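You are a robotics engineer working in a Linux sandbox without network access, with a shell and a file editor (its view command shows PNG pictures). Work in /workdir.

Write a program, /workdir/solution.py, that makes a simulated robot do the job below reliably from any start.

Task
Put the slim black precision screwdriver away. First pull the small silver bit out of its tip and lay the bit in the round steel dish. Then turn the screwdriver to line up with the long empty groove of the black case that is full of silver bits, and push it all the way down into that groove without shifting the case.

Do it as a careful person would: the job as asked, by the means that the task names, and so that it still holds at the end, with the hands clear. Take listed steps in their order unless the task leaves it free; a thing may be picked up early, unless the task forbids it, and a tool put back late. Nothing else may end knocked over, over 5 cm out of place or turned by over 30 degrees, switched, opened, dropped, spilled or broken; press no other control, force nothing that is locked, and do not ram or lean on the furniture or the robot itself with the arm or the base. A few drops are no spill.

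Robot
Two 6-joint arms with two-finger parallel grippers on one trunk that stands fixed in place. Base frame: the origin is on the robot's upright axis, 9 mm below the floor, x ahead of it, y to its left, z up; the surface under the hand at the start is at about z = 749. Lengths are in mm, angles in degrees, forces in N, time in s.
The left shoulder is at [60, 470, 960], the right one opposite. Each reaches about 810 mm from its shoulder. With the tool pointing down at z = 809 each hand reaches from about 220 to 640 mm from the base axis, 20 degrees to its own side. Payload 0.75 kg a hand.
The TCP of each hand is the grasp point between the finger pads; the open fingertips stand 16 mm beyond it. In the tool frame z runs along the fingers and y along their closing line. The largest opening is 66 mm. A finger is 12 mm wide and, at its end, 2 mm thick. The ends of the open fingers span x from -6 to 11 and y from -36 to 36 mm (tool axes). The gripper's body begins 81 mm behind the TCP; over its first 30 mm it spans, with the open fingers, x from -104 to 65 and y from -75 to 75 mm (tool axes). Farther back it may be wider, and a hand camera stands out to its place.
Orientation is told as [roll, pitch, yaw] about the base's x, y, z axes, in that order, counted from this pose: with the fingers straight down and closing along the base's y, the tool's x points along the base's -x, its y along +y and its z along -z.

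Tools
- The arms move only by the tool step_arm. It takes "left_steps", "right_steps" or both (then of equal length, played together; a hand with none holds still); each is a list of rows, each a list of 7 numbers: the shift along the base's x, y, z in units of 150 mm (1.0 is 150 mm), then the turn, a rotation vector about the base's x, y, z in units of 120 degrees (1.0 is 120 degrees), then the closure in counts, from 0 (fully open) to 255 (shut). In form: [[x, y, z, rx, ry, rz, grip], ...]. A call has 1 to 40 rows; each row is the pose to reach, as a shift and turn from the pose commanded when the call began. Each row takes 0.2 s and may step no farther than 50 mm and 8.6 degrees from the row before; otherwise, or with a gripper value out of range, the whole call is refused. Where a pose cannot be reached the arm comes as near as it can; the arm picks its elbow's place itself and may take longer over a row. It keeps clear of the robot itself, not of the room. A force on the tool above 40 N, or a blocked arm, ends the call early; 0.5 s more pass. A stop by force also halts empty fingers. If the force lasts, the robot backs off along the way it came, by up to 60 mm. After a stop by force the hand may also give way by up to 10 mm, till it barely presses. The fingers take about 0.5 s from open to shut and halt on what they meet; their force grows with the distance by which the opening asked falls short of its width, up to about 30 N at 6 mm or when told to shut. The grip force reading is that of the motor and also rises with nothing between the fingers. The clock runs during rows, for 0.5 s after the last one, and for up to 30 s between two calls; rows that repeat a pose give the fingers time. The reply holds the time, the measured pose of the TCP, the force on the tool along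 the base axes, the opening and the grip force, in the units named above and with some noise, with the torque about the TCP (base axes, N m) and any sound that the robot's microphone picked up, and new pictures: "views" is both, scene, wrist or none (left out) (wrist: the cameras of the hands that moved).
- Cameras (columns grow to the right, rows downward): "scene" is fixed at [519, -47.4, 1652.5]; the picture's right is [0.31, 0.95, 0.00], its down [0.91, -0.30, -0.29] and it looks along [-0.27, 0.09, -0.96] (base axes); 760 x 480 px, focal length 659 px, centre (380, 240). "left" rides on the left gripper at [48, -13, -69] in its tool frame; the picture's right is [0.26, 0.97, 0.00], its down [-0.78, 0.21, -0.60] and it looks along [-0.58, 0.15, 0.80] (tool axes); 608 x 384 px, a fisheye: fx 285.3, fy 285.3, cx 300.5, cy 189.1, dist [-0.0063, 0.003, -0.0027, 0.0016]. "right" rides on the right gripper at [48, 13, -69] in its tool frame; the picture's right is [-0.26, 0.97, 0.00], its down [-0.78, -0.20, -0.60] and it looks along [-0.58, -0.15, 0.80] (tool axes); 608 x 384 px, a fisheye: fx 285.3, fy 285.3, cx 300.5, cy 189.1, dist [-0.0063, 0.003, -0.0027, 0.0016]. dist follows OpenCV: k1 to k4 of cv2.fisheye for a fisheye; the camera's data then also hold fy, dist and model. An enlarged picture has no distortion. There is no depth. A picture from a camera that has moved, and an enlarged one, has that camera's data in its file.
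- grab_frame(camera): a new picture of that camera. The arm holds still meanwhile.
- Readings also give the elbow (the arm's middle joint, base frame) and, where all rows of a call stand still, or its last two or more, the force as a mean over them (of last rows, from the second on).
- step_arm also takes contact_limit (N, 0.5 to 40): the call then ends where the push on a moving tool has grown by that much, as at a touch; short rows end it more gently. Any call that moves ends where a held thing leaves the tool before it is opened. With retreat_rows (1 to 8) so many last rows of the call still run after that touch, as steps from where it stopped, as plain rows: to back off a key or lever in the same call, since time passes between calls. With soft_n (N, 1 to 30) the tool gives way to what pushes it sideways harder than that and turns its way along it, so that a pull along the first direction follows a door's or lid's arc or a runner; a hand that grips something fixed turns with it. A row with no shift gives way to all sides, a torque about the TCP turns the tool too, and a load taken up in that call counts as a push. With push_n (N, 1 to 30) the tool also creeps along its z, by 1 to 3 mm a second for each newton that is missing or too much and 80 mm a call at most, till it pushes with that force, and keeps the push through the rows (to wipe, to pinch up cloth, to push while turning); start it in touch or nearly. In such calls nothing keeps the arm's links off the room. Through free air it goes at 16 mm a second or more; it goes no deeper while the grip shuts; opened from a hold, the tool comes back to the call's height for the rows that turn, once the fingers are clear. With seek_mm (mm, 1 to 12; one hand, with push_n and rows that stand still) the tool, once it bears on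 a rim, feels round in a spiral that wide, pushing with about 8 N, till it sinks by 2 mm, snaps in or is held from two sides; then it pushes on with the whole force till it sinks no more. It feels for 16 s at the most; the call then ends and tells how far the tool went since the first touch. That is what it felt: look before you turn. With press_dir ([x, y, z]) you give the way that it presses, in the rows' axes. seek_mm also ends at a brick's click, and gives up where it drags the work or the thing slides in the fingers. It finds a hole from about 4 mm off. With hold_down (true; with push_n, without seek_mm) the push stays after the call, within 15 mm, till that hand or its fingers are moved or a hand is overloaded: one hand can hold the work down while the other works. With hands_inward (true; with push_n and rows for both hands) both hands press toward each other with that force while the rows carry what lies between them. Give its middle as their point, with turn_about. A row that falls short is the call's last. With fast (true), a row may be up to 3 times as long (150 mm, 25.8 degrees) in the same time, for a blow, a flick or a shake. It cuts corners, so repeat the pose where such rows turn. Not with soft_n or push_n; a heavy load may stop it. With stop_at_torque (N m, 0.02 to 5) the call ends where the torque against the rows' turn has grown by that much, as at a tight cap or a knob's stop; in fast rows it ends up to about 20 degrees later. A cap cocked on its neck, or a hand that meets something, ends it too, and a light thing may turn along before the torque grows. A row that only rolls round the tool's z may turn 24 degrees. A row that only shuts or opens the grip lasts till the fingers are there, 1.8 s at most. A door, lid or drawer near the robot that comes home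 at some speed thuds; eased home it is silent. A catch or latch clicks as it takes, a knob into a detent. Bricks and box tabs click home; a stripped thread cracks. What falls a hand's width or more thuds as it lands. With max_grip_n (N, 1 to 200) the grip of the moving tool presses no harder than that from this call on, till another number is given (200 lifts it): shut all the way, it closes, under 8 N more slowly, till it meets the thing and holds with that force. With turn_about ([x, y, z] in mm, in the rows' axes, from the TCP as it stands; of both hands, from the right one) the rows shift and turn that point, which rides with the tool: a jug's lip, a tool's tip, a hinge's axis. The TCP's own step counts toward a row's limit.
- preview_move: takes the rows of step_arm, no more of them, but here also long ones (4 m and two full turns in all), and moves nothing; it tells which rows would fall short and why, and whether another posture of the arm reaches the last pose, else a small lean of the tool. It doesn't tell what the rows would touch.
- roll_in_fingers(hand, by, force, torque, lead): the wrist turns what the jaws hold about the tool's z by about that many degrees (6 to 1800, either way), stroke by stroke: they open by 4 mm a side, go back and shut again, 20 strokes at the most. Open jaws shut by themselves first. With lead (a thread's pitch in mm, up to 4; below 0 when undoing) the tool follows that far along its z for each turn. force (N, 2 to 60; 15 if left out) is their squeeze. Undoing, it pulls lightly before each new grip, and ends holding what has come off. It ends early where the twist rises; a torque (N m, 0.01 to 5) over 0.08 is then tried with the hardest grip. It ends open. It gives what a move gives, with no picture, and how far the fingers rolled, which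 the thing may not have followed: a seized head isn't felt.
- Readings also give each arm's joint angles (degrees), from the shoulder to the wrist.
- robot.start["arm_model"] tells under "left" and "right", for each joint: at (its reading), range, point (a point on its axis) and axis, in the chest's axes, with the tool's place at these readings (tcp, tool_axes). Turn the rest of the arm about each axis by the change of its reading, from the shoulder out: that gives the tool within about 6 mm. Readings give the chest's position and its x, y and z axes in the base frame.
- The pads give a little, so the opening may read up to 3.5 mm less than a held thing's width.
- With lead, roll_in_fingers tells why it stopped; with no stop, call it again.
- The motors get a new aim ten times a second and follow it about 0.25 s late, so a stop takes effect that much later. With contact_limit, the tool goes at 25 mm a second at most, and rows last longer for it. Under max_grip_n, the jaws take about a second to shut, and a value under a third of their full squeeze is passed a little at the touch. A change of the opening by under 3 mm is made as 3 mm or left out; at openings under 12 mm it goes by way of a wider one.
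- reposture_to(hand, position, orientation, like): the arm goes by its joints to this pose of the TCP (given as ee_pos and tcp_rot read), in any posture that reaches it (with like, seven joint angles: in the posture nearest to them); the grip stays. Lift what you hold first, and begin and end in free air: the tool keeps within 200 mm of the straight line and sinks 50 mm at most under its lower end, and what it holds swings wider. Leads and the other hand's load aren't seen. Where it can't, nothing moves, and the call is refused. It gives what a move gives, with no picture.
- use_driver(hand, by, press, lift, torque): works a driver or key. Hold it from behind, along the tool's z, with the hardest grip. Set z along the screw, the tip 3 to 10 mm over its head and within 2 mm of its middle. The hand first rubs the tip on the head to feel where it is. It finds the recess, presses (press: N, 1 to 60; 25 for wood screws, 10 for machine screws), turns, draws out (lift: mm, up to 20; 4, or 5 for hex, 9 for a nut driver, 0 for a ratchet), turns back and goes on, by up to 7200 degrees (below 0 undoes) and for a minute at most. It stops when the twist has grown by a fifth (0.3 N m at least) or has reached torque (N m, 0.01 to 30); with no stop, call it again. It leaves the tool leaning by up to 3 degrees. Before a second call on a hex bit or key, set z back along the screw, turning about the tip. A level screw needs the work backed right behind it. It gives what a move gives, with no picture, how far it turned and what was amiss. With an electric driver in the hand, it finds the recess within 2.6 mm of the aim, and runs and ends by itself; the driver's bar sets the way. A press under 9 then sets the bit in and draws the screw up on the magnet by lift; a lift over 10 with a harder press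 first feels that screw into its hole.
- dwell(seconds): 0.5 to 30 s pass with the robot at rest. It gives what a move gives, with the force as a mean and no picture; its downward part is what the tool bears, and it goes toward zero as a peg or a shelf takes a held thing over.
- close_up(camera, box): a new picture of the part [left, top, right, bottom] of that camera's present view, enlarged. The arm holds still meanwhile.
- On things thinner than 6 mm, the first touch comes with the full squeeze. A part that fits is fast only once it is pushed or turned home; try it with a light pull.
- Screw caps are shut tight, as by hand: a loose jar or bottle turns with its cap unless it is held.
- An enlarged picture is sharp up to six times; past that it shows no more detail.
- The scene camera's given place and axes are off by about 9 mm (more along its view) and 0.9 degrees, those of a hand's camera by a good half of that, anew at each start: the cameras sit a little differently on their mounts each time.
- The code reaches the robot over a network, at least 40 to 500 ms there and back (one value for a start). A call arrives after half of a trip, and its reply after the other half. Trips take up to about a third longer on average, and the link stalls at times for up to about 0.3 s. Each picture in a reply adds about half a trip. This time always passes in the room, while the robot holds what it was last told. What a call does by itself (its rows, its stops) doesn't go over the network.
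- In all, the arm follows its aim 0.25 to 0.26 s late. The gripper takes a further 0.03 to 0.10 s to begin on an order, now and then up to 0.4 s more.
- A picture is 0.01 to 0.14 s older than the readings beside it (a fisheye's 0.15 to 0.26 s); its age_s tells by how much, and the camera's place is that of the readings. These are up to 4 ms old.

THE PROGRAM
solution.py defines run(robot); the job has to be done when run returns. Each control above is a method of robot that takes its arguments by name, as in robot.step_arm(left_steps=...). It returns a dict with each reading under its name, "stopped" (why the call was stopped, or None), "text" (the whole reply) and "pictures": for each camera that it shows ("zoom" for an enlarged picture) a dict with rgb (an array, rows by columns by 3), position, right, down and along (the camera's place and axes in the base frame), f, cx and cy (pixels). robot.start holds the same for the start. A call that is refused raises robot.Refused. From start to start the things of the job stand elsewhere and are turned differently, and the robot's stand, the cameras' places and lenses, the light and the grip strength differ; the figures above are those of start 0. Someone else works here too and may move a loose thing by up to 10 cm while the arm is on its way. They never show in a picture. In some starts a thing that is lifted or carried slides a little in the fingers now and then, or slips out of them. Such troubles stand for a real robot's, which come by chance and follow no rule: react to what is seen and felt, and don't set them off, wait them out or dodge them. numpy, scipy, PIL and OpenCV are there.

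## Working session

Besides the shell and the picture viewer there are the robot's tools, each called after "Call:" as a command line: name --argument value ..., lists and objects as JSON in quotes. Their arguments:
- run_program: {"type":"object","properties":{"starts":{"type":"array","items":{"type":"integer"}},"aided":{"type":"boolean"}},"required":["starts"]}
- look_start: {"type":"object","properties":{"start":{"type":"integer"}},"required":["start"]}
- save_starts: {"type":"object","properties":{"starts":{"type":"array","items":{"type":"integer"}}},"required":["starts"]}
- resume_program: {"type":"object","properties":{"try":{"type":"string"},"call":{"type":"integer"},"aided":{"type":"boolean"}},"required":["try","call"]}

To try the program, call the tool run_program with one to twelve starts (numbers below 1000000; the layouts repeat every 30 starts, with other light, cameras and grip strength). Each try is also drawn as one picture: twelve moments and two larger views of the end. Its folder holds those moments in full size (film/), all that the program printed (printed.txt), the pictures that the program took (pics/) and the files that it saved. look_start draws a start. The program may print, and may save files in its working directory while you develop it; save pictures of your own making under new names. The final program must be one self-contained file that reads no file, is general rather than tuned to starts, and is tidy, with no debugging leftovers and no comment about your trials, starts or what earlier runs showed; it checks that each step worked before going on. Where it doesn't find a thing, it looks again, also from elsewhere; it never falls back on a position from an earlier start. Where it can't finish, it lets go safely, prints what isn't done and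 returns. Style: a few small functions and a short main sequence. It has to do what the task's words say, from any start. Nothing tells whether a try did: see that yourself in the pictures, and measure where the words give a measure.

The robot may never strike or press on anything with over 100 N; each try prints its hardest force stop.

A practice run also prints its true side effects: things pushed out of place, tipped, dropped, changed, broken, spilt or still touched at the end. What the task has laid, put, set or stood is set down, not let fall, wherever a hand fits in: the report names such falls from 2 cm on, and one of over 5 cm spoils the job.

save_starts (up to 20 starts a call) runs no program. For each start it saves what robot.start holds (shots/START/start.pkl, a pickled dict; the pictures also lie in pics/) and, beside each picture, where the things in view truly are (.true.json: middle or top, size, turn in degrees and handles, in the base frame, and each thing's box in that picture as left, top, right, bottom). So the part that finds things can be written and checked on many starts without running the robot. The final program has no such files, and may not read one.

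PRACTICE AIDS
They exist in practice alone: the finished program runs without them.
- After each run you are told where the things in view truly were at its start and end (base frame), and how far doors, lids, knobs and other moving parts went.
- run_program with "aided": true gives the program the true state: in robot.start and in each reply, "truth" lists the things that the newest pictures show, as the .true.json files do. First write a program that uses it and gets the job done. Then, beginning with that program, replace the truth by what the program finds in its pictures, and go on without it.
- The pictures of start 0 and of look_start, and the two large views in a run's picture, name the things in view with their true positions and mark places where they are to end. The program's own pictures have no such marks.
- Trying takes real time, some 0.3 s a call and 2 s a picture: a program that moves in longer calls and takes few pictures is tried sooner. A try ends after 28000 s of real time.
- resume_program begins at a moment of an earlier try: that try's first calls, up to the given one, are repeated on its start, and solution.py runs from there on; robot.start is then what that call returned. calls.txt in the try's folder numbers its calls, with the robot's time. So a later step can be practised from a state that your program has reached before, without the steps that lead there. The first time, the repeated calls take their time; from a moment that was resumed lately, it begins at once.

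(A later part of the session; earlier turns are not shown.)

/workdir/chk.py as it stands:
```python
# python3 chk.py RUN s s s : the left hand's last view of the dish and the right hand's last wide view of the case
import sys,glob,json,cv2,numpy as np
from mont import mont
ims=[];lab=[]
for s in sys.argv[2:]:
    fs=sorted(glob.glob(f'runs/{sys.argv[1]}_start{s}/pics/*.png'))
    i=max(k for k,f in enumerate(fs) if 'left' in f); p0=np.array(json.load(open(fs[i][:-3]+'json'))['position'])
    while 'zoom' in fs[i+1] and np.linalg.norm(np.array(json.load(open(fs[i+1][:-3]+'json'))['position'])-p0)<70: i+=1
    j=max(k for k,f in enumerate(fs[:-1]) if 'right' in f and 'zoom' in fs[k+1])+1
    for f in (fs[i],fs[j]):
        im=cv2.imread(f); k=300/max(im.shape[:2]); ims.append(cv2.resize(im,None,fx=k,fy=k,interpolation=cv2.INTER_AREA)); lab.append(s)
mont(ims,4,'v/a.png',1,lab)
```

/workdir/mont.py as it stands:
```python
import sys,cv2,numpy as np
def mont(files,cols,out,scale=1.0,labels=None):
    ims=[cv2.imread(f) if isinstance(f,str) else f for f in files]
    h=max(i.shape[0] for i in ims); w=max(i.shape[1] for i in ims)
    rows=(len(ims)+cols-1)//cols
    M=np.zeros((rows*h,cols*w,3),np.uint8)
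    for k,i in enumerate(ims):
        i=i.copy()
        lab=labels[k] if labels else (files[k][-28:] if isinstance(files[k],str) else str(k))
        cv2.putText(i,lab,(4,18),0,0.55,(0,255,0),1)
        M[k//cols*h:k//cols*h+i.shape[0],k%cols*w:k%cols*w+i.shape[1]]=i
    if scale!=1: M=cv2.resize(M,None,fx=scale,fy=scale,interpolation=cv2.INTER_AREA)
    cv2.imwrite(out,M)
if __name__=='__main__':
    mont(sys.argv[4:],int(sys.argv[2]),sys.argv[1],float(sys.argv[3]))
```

View /workdir/v/a.png

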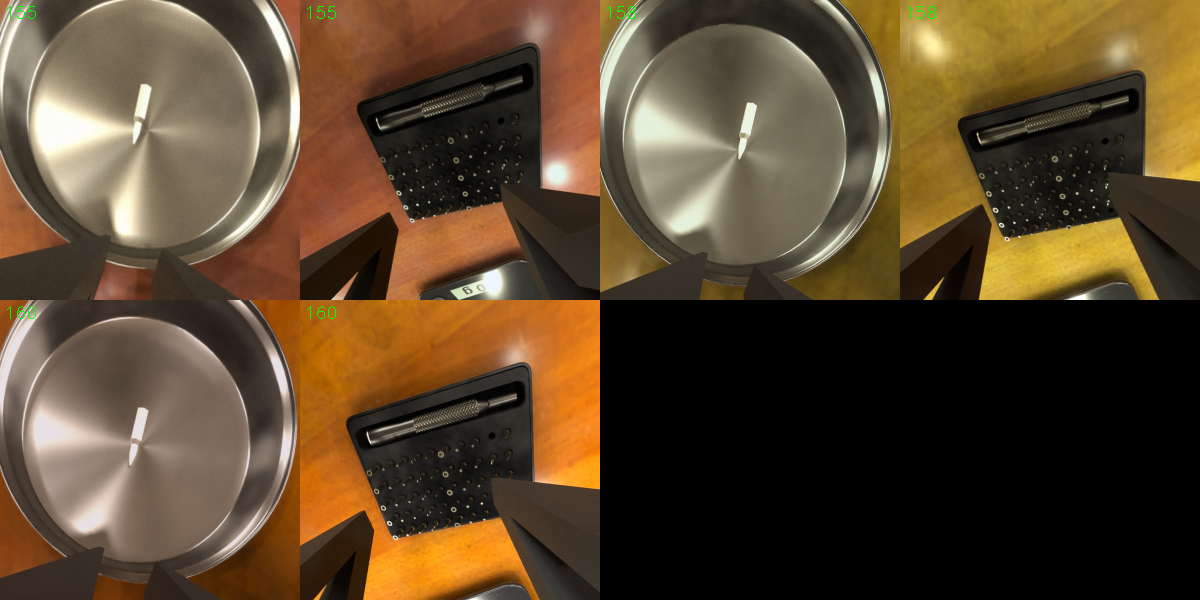

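Call:
run_program --starts '[163,164,165,166,167,168,169,170,171,172]'

```text
start 163: the program ran to its end; ended at 309 s after 186 calls; force stops 0; side effects: none; picture: runs/062_start163/film.png
truly, at the start (base frame, mm): precision screwdriver middle [505.0, -9.0, 755.0], turned 0.0 degrees; steel parts dish middle [477.0, 118.0, 764.0], turned 153.0 degrees; bit case groove top [397.0, -145.0, 756.0], turned 159.0 degrees; nut socket bit middle [399.0, -201.0, 770.0], turned 160.0 degrees; nut socket bit middle [412.0, -206.0, 770.0], turned 159.0 degrees; thick hex bit middle [403.0, -191.0, 770.0], turned 159.0 degrees; nut socket bit middle [426.0, -211.0, 770.0], turned 159.0 degrees; thick hex bit middle [416.0, -196.0, 770.0], turned 159.0 degrees; thin hex bit middle [407.0, -181.0, 770.0], turned 159.0 degrees; thin hex bit middle [420.0, -186.0, 770.0], turned 159.0 degrees; nut socket bit middle [440.0, -217.0, 770.0], turned 159.0 degrees; thick hex bit middle [430.0, -201.0, 770.0], turned 159.0 degrees; flat-tip bit middle [410.0, -171.0, 770.0], turned 159.0 degrees; flat-tip bit middle [424.0, -176.0, 770.0], turned 159.0 degrees; thin hex bit middle [434.0, -191.0, 770.0], turned 159.0 degrees; pointed bit middle [414.0, -160.0, 770.0], turned 159.0 degrees
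truly, at the end (base frame, mm): precision screwdriver middle [396.0, -146.0, 762.0], turned 159.0 degrees; steel parts dish middle [477.0, 118.0, 764.0], turned 153.0 degrees; bit case groove top [398.0, -145.0, 756.0], turned 159.0 degrees; nut socket bit middle [399.0, -201.0, 770.0], turned 159.0 degrees; nut socket bit middle [413.0, -206.0, 770.0], turned 159.0 degrees; nut socket bit middle [426.0, -211.0, 770.0], turned 159.0 degrees; nut socket bit middle [440.0, -216.0, 770.0], turned 159.0 degrees; nut socket bit middle [453.0, -221.0, 770.0], turned 159.0 degrees; thick hex bit middle [416.0, -196.0, 770.0], turned 159.0 degrees; thick hex bit middle [430.0, -201.0, 770.0], turned 159.0 degrees; thick hex bit middle [444.0, -206.0, 770.0], turned 159.0 degrees; thick hex bit middle [457.0, -211.0, 770.0], turned 159.0 degrees; thin hex bit middle [407.0, -181.0, 770.0], turned 159.0 degrees; thin hex bit middle [420.0, -186.0, 770.0], turned 159.0 degrees; thin hex bit middle [434.0, -191.0, 770.0], turned 159.0 degrees; thin hex bit middle [447.0, -196.0, 770.0], turned 159.0 degrees
truly, parts that move: checker test button slides from 0 (shut) to 2 (open) mm: -0 at the start, -0 to -0 on the way, -0 at the end; kitchen scale tare button slides from 0 (shut) to 2 (open) mm: -0 at the start, -0 to -0 on the way, -0 at the end

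start 164: the program ran to its end; ended at 279 s after 183 calls; force stops 0; side effects: none; picture: runs/062_start164/film.png
truly, at the start (base frame, mm): precision screwdriver middle [531.0, 39.0, 739.0], turned 1.0 degrees; steel parts dish middle [400.0, 321.0, 748.0], turned -99.0 degrees; bit case groove top [428.0, -99.0, 740.0], turned 161.0 degrees; nut socket bit middle [431.0, -155.0, 754.0], turned 161.0 degrees; nut socket bit middle [444.0, -160.0, 754.0], turned 161.0 degrees; thick hex bit middle [434.0, -145.0, 754.0], turned 161.0 degrees; nut socket bit middle [458.0, -164.0, 754.0], turned 161.0 degrees; thick hex bit middle [448.0, -149.0, 754.0], turned 161.0 degrees; thin hex bit middle [438.0, -134.0, 754.0], turned 161.0 degrees; nut socket bit middle [472.0, -169.0, 754.0], turned 161.0 degrees; thick hex bit middle [462.0, -154.0, 754.0], turned 161.0 degrees; thin hex bit middle [451.0, -139.0, 754.0], turned 161.0 degrees; flat-tip bit middle [441.0, -124.0, 754.0], turned 161.0 degrees; thin hex bit middle [465.0, -144.0, 754.0], turned 161.0 degrees; nut socket bit middle [486.0, -174.0, 754.0], turned 161.0 degrees; flat-tip bit middle [455.0, -129.0, 754.0], turned 161.0 degrees
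truly, at the end (base frame, mm): precision screwdriver middle [427.0, -100.0, 746.0], turned 71.0 degrees; steel parts dish middle [400.0, 321.0, 748.0], turned -99.0 degrees; bit case groove top [428.0, -99.0, 740.0], turned 161.0 degrees; cross-head bit middle [403.0, 317.0, 749.0], turned 5.0 degrees; nut socket bit middle [431.0, -155.0, 754.0], turned 161.0 degrees; nut socket bit middle [444.0, -160.0, 754.0], turned 161.0 degrees; nut socket bit middle [458.0, -164.0, 754.0], turned 161.0 degrees; nut socket bit middle [472.0, -169.0, 754.0], turned 161.0 degrees
truly, parts that move: checker test button slides from 0 (shut) to 2 (open) mm: -0 at the start, -0 to -0 on the way, -0 at the end; kitchen scale tare button slides from 0 (shut) to 2 (open) mm: -0 at the start, -0 to -0 on the way, -0 at the end
pull_bit: the screwdriver sits badly in the fingers

start 165: the program ran to its end; ended at 300 s after 201 calls; force stops 0; side effects: none; picture: runs/062_start165/film.png
truly, at the start (base frame, mm): precision screwdriver middle [532.0, -24.0, 748.0], turned 1.0 degrees; steel parts dish middle [516.0, 227.0, 756.0], turned -12.0 degrees; bit case groove top [429.0, -163.0, 748.0], turned 161.0 degrees; nut socket bit middle [432.0, -219.0, 763.0], turned 161.0 degrees; nut socket bit middle [445.0, -223.0, 762.0], turned 161.0 degrees; nut socket bit middle [459.0, -228.0, 763.0], turned 161.0 degrees; bit case middle [463.0, -175.0, 751.0], turned 161.0 degrees; kitchen scale tare button middle [618.0, -310.0, 761.0], slid to -0.0 (shut 0.0, open 2.0); kitchen scale middle [707.0, -261.0, 750.0], turned -94.0 degrees; spare chassis middle [669.0, -68.0, 750.0], turned -4.0 degrees
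truly, at the end (base frame, mm): precision screwdriver middle [430.0, -163.0, 755.0], turned -19.0 degrees; steel parts dish middle [515.0, 227.0, 756.0], turned -11.0 degrees; bit case groove top [429.0, -163.0, 748.0], turned 161.0 degrees; nut socket bit middle [432.0, -219.0, 763.0], turned 161.0 degrees; nut socket bit middle [446.0, -223.0, 762.0], turned 161.0 degrees; nut socket bit middle [459.0, -228.0, 762.0], turned 161.0 degrees; nut socket bit middle [473.0, -233.0, 762.0], turned 161.0 degrees; thick hex bit middle [449.0, -213.0, 763.0], turned 161.0 degrees; nut socket bit middle [487.0, -237.0, 762.0], turned 161.0 degrees; thick hex bit middle [463.0, -218.0, 763.0], turned 161.0 degrees; thin hex bit middle [439.0, -198.0, 763.0], turned 161.0 degrees; thick hex bit middle [477.0, -222.0, 763.0], turned 161.0 degrees; thin hex bit middle [453.0, -203.0, 763.0], turned 161.0 degrees; thick hex bit middle [490.0, -227.0, 763.0], turned 161.0 degrees; thin hex bit middle [466.0, -207.0, 763.0], turned 161.0 degrees; flat-tip bit middle [442.0, -188.0, 763.0], turned 161.0 degrees
truly, parts that move: kitchen scale tare button slides from 0 (shut) to 2 (open) mm: -0 at the start, -0 to -0 on the way, -0 at the end; checker test button slides from 0 (shut) to 2 (open) mm: -0 at the start, -0 to -0 on the way, -0 at the end; charger start button slides from 0 (shut) to 2 (open) mm: -0 at the start, -0 to -0 on the way, -0 at the end
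pull_bit: the right arm was stopped: stopped in row 4 (right hand): the held thing left the tool; the commanded pose is now the measured one

start 166: the program ran to its end; ended at 263 s after 165 calls; force stops 0; side effects: none; picture: runs/062_start166/film.png
truly, at the start (base frame, mm): precision screwdriver middle [440.0, 112.0, 743.0], turned 7.0 degrees; steel parts dish middle [354.0, 344.0, 751.0], turned 117.0 degrees; bit case groove top [351.0, -37.0, 744.0], turned 167.0 degrees; nut socket bit middle [360.0, -92.0, 758.0], turned 167.0 degrees; nut socket bit middle [374.0, -95.0, 758.0], turned 167.0 degrees; thick hex bit middle [362.0, -81.0, 758.0], turned 167.0 degrees; nut socket bit middle [388.0, -99.0, 758.0], turned 167.0 degrees; nut socket bit middle [402.0, -102.0, 758.0], turned 167.0 degrees; nut socket bit middle [372.0, -39.0, 758.0], turned 167.0 degrees; nut socket bit middle [386.0, -42.0, 758.0], turned 167.0 degrees; nut socket bit middle [416.0, -105.0, 758.0], turned 167.0 degrees; nut socket bit middle [401.0, -46.0, 758.0], turned 167.0 degrees; nut socket bit middle [415.0, -49.0, 758.0], turned 167.0 degrees; bit case middle [386.0, -45.0, 746.0], turned 167.0 degrees; kitchen scale tare button middle [554.0, -165.0, 756.0], slid to -0.0 (shut 0.0, open 2.0); kitchen scale middle [638.0, -107.0, 746.0], turned -88.0 degrees
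truly, at the end (base frame, mm): precision screwdriver middle [351.0, -37.0, 750.0], turned 167.0 degrees; steel parts dish middle [353.0, 344.0, 751.0], turned 117.0 degrees; bit case groove top [351.0, -37.0, 744.0], turned 167.0 degrees; cross-head bit middle [352.0, 339.0, 752.0], turned 5.0 degrees; motor driver board middle [530.0, 475.0, 742.0], turned 2.0 degrees; soldering iron stand middle [572.0, 566.0, 760.0], turned 2.0 degrees; solder reel middle [538.0, 671.0, 749.0], turned 22.0 degrees; soldering iron middle [604.0, 567.0, 771.0], turned 5.0 degrees; pliers middle [627.0, -475.0, 744.0], turned 102.0 degrees
truly, parts that move: kitchen scale tare button slides from 0 (shut) to 2 (open) mm: -0 at the start, -0 to -0 on the way, -0 at the end; checker test button slides from 0 (shut) to 2 (open) mm: -0 at the start, -0 to -0 on the way, -0 at the end; charger start button slides from 0 (shut) to 2 (open) mm: -0 at the start, -0 to -0 on the way, -0 at the end

start 167: the program ran to its end; ended at 351 s after 230 calls; force stops 0; side effects: none; picture: runs/062_start167/film.png
truly, at the start (base frame, mm): precision screwdriver middle [486.0, 99.0, 754.0], turned 8.0 degrees; steel parts dish middle [425.0, 291.0, 762.0], turned 20.0 degrees; bit case groove top [401.0, -52.0, 755.0], turned 168.0 degrees; nut socket bit middle [411.0, -107.0, 769.0], turned 169.0 degrees; thick hex bit middle [414.0, -96.0, 769.0], turned 168.0 degrees; nut socket bit middle [426.0, -110.0, 769.0], turned 168.0 degrees; thin hex bit middle [416.0, -85.0, 769.0], turned 168.0 degrees; thick hex bit middle [428.0, -99.0, 769.0], turned 168.0 degrees; flat-tip bit middle [418.0, -75.0, 769.0], turned 168.0 degrees; nut socket bit middle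 [440.0, -112.0, 769.0], turned 168.0 degrees; thin hex bit middle [430.0, -88.0, 769.0], turned 168.0 degrees; pointed bit middle [420.0, -64.0, 769.0], turned 168.0 degrees; nut socket bit middle [422.0, -53.0, 769.0], turned 169.0 degrees; flat-tip bit middle [432.0, -77.0, 769.0], turned 168.0 degrees; thick hex bit middle [442.0, -102.0, 769.0], turned 168.0 degrees; pointed bit middle [434.0, -67.0, 769.0], turned 168.0 degrees
truly, at the end (base frame, mm): precision screwdriver middle [403.0, -52.0, 761.0], turned 167.0 degrees; steel parts dish middle [424.0, 291.0, 762.0], turned 20.0 degrees; bit case groove top [402.0, -52.0, 755.0], turned 168.0 degrees; cross-head bit middle [430.0, 286.0, 763.0], turned -2.0 degrees; motor driver board middle [566.0, 465.0, 753.0], turned 3.0 degrees; soldering iron stand middle [606.0, 557.0, 771.0], turned 3.0 degrees
truly, parts that move: checker test button slides from 0 (shut) to 2 (open) mm: -0 at the start, -0 to -0 on the way, -0 at the end; charger start button slides from 0 (shut) to 2 (open) mm: -0 at the start, -0 to -0 on the way, -0 at the end
pull_bit: the left arm was stopped: stopped in row 4 (left hand): the held thing left the tool; the commanded pose is now the measured one

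start 168: the program ran to its end; ended at 258 s after 185 calls; force stops 0; side effects: none; picture: runs/062_start168/film.png
truly, at the start (base frame, mm): precision screwdriver middle [503.0, 147.0, 737.0], turned 12.0 degrees; steel parts dish middle [494.0, 367.0, 746.0], turned 43.0 degrees; bit case groove top [426.0, -8.0, 738.0], turned 171.0 degrees; pointed bit middle [454.0, 34.0, 752.0], turned 171.0 degrees; pointed bit middle [468.0, 32.0, 752.0], turned 171.0 degrees; flat-tip bit middle [467.0, 21.0, 752.0], turned 171.0 degrees; thin hex bit middle [451.0, 13.0, 752.0], turned 171.0 degrees; thin hex bit middle [465.0, 11.0, 752.0], turned 171.0 degrees; flat-tip bit middle [481.0, 19.0, 752.0], turned 171.0 degrees; thick hex bit middle [449.0, 2.0, 752.0], turned 171.0 degrees; nut socket bit middle [439.0, -63.0, 752.0], turned 171.0 degrees; thick hex bit middle [441.0, -52.0, 752.0], turned 171.0 degrees; nut socket bit middle [447.0, -9.0, 752.0], turned 171.0 degrees; thick hex bit middle [463.0, 0.0, 752.0], turned 171.0 degrees; thin hex bit middle [479.0, 8.0, 752.0], turned 171.0 degrees; nut socket bit middle [454.0, -65.0, 752.0], turned 171.0 degrees
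truly, at the end (base frame, mm): precision screwdriver middle [425.0, -10.0, 744.0], turned 171.0 degrees; steel parts dish middle [494.0, 367.0, 746.0], turned 43.0 degrees; bit case groove top [427.0, -9.0, 738.0], turned 171.0 degrees; cross-head bit middle [496.0, 366.0, 747.0], turned 18.0 degrees; motor driver board middle [564.0, 516.0, 736.0], turned 6.0 degrees; soldering iron stand middle [599.0, 610.0, 754.0], turned 6.0 degrees; solder reel middle [556.0, 712.0, 742.0], turned 26.0 degrees
truly, parts that move: checker test button slides from 0 (shut) to 2 (open) mm: -0 at the start, -0 to -0 on the way, -0 at the end; charger start button slides from 0 (shut) to 2 (open) mm: -0 at the start, -0 to -0 on the way, -0 at the end

start 169: the program ran to its end; ended at 249 s after 179 calls; force stops 0; side effects: none; picture: runs/062_start169/film.png
truly, at the start (base frame, mm): precision screwdriver middle [457.0, 135.0, 741.0], turned 12.0 degrees; steel parts dish middle [269.0, 215.0, 749.0], turned -89.0 degrees; bit case groove top [381.0, -21.0, 741.0], turned 171.0 degrees; nut socket bit middle [394.0, -75.0, 756.0], turned 172.0 degrees; nut socket bit middle [408.0, -77.0, 755.0], turned 172.0 degrees; thick hex bit middle [395.0, -64.0, 756.0], turned 172.0 degrees; nut socket bit middle [422.0, -80.0, 756.0], turned 172.0 degrees; thin hex bit middle [397.0, -54.0, 756.0], turned 172.0 degrees; thick hex bit middle [410.0, -67.0, 756.0], turned 172.0 degrees; thin hex bit middle [411.0, -56.0, 756.0], turned 172.0 degrees; flat-tip bit middle [398.0, -43.0, 756.0], turned 172.0 degrees; thick hex bit middle [424.0, -69.0, 756.0], turned 172.0 degrees; nut socket bit middle [437.0, -82.0, 756.0], turned 172.0 degrees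; pointed bit middle [400.0, -32.0, 756.0], turned 172.0 degrees; flat-tip bit middle [413.0, -45.0, 756.0], turned 172.0 degrees; thin hex bit middle [426.0, -58.0, 756.0], turned 172.0 degrees
truly, at the end (base frame, mm): precision screwdriver middle [381.0, -20.0, 748.0], turned 81.0 degrees; steel parts dish middle [268.0, 215.0, 749.0], turned -89.0 degrees; bit case groove top [381.0, -21.0, 741.0], turned 171.0 degrees; motor driver board middle [517.0, 503.0, 740.0], turned 6.0 degrees; cross-head bit middle [266.0, 210.0, 750.0], turned -22.0 degrees; soldering iron stand middle [552.0, 598.0, 758.0], turned 6.0 degrees; charger start button middle [623.0, 420.0, 762.0], slid to -0.0 (shut 0.0, open 2.0); battery charger middle [634.0, 451.0, 750.0], turned 6.0 degrees
truly, parts that move: charger start button slides from 0 (shut) to 2 (open) mm: -0 at the start, -0 to -0 on the way, -0 at the end; checker test button slides from 0 (shut) to 2 (open) mm: -0 at the start, -0 to -0 on the way, -0 at the end

start 170: the program ran to its end; ended at 199 s after 142 calls; force stops 0; side effects: none; picture: runs/062_start170/film.png
truly, at the start (base frame, mm): precision screwdriver middle [493.0, -34.0, 745.0], turned 0.0 degrees; steel parts dish middle [463.0, 153.0, 754.0], turned 115.0 degrees; bit case groove top [387.0, -171.0, 746.0], turned 160.0 degrees; nut socket bit middle [443.0, -247.0, 760.0], turned 160.0 degrees; nut socket bit middle [429.0, -242.0, 760.0], turned 160.0 degrees; nut socket bit middle [416.0, -237.0, 760.0], turned 160.0 degrees; thick hex bit middle [447.0, -237.0, 760.0], turned 160.0 degrees; nut socket bit middle [402.0, -232.0, 760.0], turned 160.0 degrees; thick hex bit middle [433.0, -231.0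, 760.0], turned 160.0 degrees; thick hex bit middle [419.0, -226.0, 760.0], turned 160.0 degrees; nut socket bit middle [388.0, -227.0, 760.0], turned 160.0 degrees; thin hex bit middle [450.0, -226.0, 760.0], turned 160.0 degrees; thin hex bit middle [437.0, -221.0, 760.0], turned 160.0 degrees; kitchen scale tare button middle [572.0, -323.0, 758.0], slid to -0.0 (shut 0.0, open 2.0); thick hex bit middle [406.0, -221.0, 760.0], turned 160.0 degrees; thin hex bit middle [423.0, -216.0, 760.0], turned 160.0 degrees
truly, at the end (base frame, mm): precision screwdriver middle [386.0, -172.0, 752.0], turned 70.0 degrees; steel parts dish middle [462.0, 153.0, 754.0], turned 115.0 degrees; bit case groove top [387.0, -171.0, 746.0], turned 160.0 degrees; nut socket bit middle [389.0, -226.0, 760.0], turned 160.0 degrees; nut socket bit middle [402.0, -231.0, 760.0], turned 160.0 degrees; nut socket bit middle [416.0, -236.0, 760.0], turned 160.0 degrees; nut socket bit middle [430.0, -241.0, 760.0], turned 160.0 degrees; nut socket bit middle [443.0, -247.0, 760.0], turned 160.0 degrees; thick hex bit middle [406.0, -221.0, 760.0], turned 160.0 degrees; thick hex bit middle [420.0, -226.0, 760.0], turned 160.0 degrees; thick hex bit middle [433.0, -231.0, 760.0], turned 160.0 degrees; thick hex bit middle [447.0, -236.0, 760.0], turned 160.0 degrees; thin hex bit middle [396.0, -206.0, 760.0], turned 160.0 degrees; thin hex bit middle [410.0, -211.0, 760.0], turned 160.0 degrees; thin hex bit middle [424.0, -216.0, 760.0], turned 160.0 degrees; thin hex bit middle [437.0, -221.0, 760.0], turned 160.0 degrees
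truly, parts that move: kitchen scale tare button slides from 0 (shut) to 2 (open) mm: -0 at the start, -0 to -0 on the way, -0 at the end; checker test button slides from 0 (shut) to 2 (open) mm: -0 at the start, -0 to -0 on the way, -0 at the end

start 171: the program ran to its end; ended at 354 s after 247 calls; force stops 0; side effects: none; picture: runs/062_start171/film.png
truly, at the start (base frame, mm): precision screwdriver middle [472.0, 8.0, 754.0], turned 1.0 degrees; steel parts dish middle [363.0, 188.0, 762.0], turned 145.0 degrees; bit case groove top [368.0, -129.0, 755.0], turned 161.0 degrees; nut socket bit middle [398.0, -195.0, 769.0], turned 161.0 degrees; nut socket bit middle [411.0, -200.0, 769.0], turned 161.0 degrees; nut socket bit middle [384.0, -190.0, 769.0], turned 161.0 degrees; nut socket bit middle [425.0, -204.0, 769.0], turned 161.0 degrees; nut socket bit middle [370.0, -185.0, 769.0], turned 161.0 degrees; thick hex bit middle [401.0, -185.0, 769.0], turned 161.0 degrees; thick hex bit middle [415.0, -189.0, 769.0], turned 161.0 degrees; thick hex bit middle [387.0, -180.0, 769.0], turned 161.0 degrees; thick hex bit middle [428.0, -194.0, 769.0], turned 161.0 degrees; thick hex bit middle [374.0, -175.0, 769.0], turned 161.0 degrees; thin hex bit middle [405.0, -174.0, 769.0], turned 161.0 degrees; thin hex bit middle [418.0, -179.0, 769.0], turned 161.0 degrees; thin hex bit middle [391.0, -169.0, 769.0], turned 161.0 degrees
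truly, at the end (base frame, mm): precision screwdriver middle [368.0, -129.0, 761.0], turned -20.0 degrees; steel parts dish middle [362.0, 188.0, 762.0], turned 145.0 degrees; bit case groove top [368.0, -129.0, 755.0], turned 161.0 degrees; nut socket bit middle [370.0, -185.0, 769.0], turned 161.0 degrees; nut socket bit middle [384.0, -190.0, 769.0], turned 161.0 degrees; nut socket bit middle [398.0, -195.0, 769.0], turned 161.0 degrees; nut socket bit middle [411.0, -199.0, 769.0], turned 161.0 degrees; cross-head bit middle [367.0, 180.0, 763.0], turned -15.0 degrees; nut socket bit middle [425.0, -204.0, 769.0], turned 161.0 degrees; thick hex bit middle [388.0, -180.0, 769.0], turned 161.0 degrees; thick hex bit middle [401.0, -184.0, 769.0], turned 161.0 degrees; thick hex bit middle [415.0, -189.0, 769.0], turned 161.0 degrees; thick hex bit middle [429.0, -194.0, 769.0], turned 161.0 degrees; thin hex bit middle [378.0, -164.0, 769.0], turned 161.0 degrees; thin hex bit middle [391.0, -169.0, 769.0], turned 161.0 degrees; thin hex bit middle [405.0, -174.0, 769.0], turned 161.0 degrees
truly, parts that move: charger start button slides from 0 (shut) to 2 (open) mm: -0 at the start, -0 to -0 on the way, -0 at the end
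pull_bit: the right arm was stopped: stopped in row 4 (right hand): the held thing left the tool; the commanded pose is now the measured one
pull_bit: the right arm was stopped: stopped in row 4 (right hand): the held thing left the tool; the commanded pose is now the measured one

start 172: the program ran to its end; ended at 252 s after 180 calls; force stops 0; side effects: none; picture: runs/062_start172/film.png
truly, at the start (base frame, mm): precision screwdriver middle [445.0, 47.0, 753.0], turned 0.0 degrees; steel parts dish middle [267.0, 247.0, 761.0], turned -57.0 degrees; bit case groove top [339.0, -90.0, 753.0], turned 160.0 degrees; nut socket bit middle [382.0, -161.0, 768.0], turned 160.0 degrees; nut socket bit middle [368.0, -156.0, 768.0], turned 160.0 degrees; nut socket bit middle [395.0, -166.0, 768.0], turned 160.0 degrees; nut socket bit middle [354.0, -151.0, 767.0], turned 160.0 degrees; nut socket bit middle [341.0, -146.0, 768.0], turned 160.0 degrees; thick hex bit middle [385.0, -150.0, 768.0], turned 160.0 degrees; thick hex bit middle [372.0, -145.0, 768.0], turned 160.0 degrees; thick hex bit middle [399.0, -155.0, 768.0], turned 160.0 degrees; thick hex bit middle [358.0, -140.0, 768.0], turned 160.0 degrees; thick hex bit middle [344.0, -135.0, 768.0], turned 160.0 degrees; thin hex bit middle [389.0, -140.0, 768.0], turned 160.0 degrees; thin hex bit middle [375.0, -135.0, 768.0], turned 160.0 degrees; thin hex bit middle [403.0, -145.0, 768.0], turned 160.0 degrees
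truly, at the end (base frame, mm): precision screwdriver middle [339.0, -92.0, 760.0], turned 69.0 degrees; steel parts dish middle [267.0, 247.0, 761.0], turned -57.0 degrees; bit case groove top [339.0, -90.0, 753.0], turned 160.0 degrees; cross-head bit middle [266.0, 243.0, 762.0], turned -24.0 degrees; pliers middle [560.0, -559.0, 754.0], turned 95.0 degrees; motor driver board middle [578.0, 396.0, 752.0], turned -5.0 degrees; nut socket bit middle [382.0, -160.0, 768.0], turned 160.0 degrees; nut socket bit middle [395.0, -165.0, 768.0], turned 160.0 degrees; nut socket bit middle [368.0, -155.0, 768.0], turned 160.0 degrees; nut socket bit middle [354.0, -150.0, 767.0], turned 160.0 degrees; nut socket bit middle [341.0, -145.0, 768.0], turned 160.0 degrees; kitchen scale tare button middle [525.0, -241.0, 766.0], slid to -0.0 (shut 0.0, open 2.0); solder reel middle [610.0, 590.0, 758.0], turned 15.0 degrees; thick hex bit middle [385.0, -150.0, 768.0], turned 160.0 degrees; thick hex bit middle [399.0, -155.0, 768.0], turned 160.0 degrees; thick hex bit middle [372.0, -145.0, 768.0], turned 160.0 degrees
truly, parts that move: kitchen scale tare button slides from 0 (shut) to 2 (open) mm: -0 at the start, -0 to -0 on the way, -0 at the end; checker test button slides from 0 (shut) to 2 (open) mm: -0 at the start, -0 to -0 on the way, -0 at the end; charger start button slides from 0 (shut) to 2 (open) mm: -0 at the start, -0 to -0 on the way, -0 at the end
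```

```bash
cd /workdir && python3 chk.py 062 163 165 170
```

```text
(no output)
```

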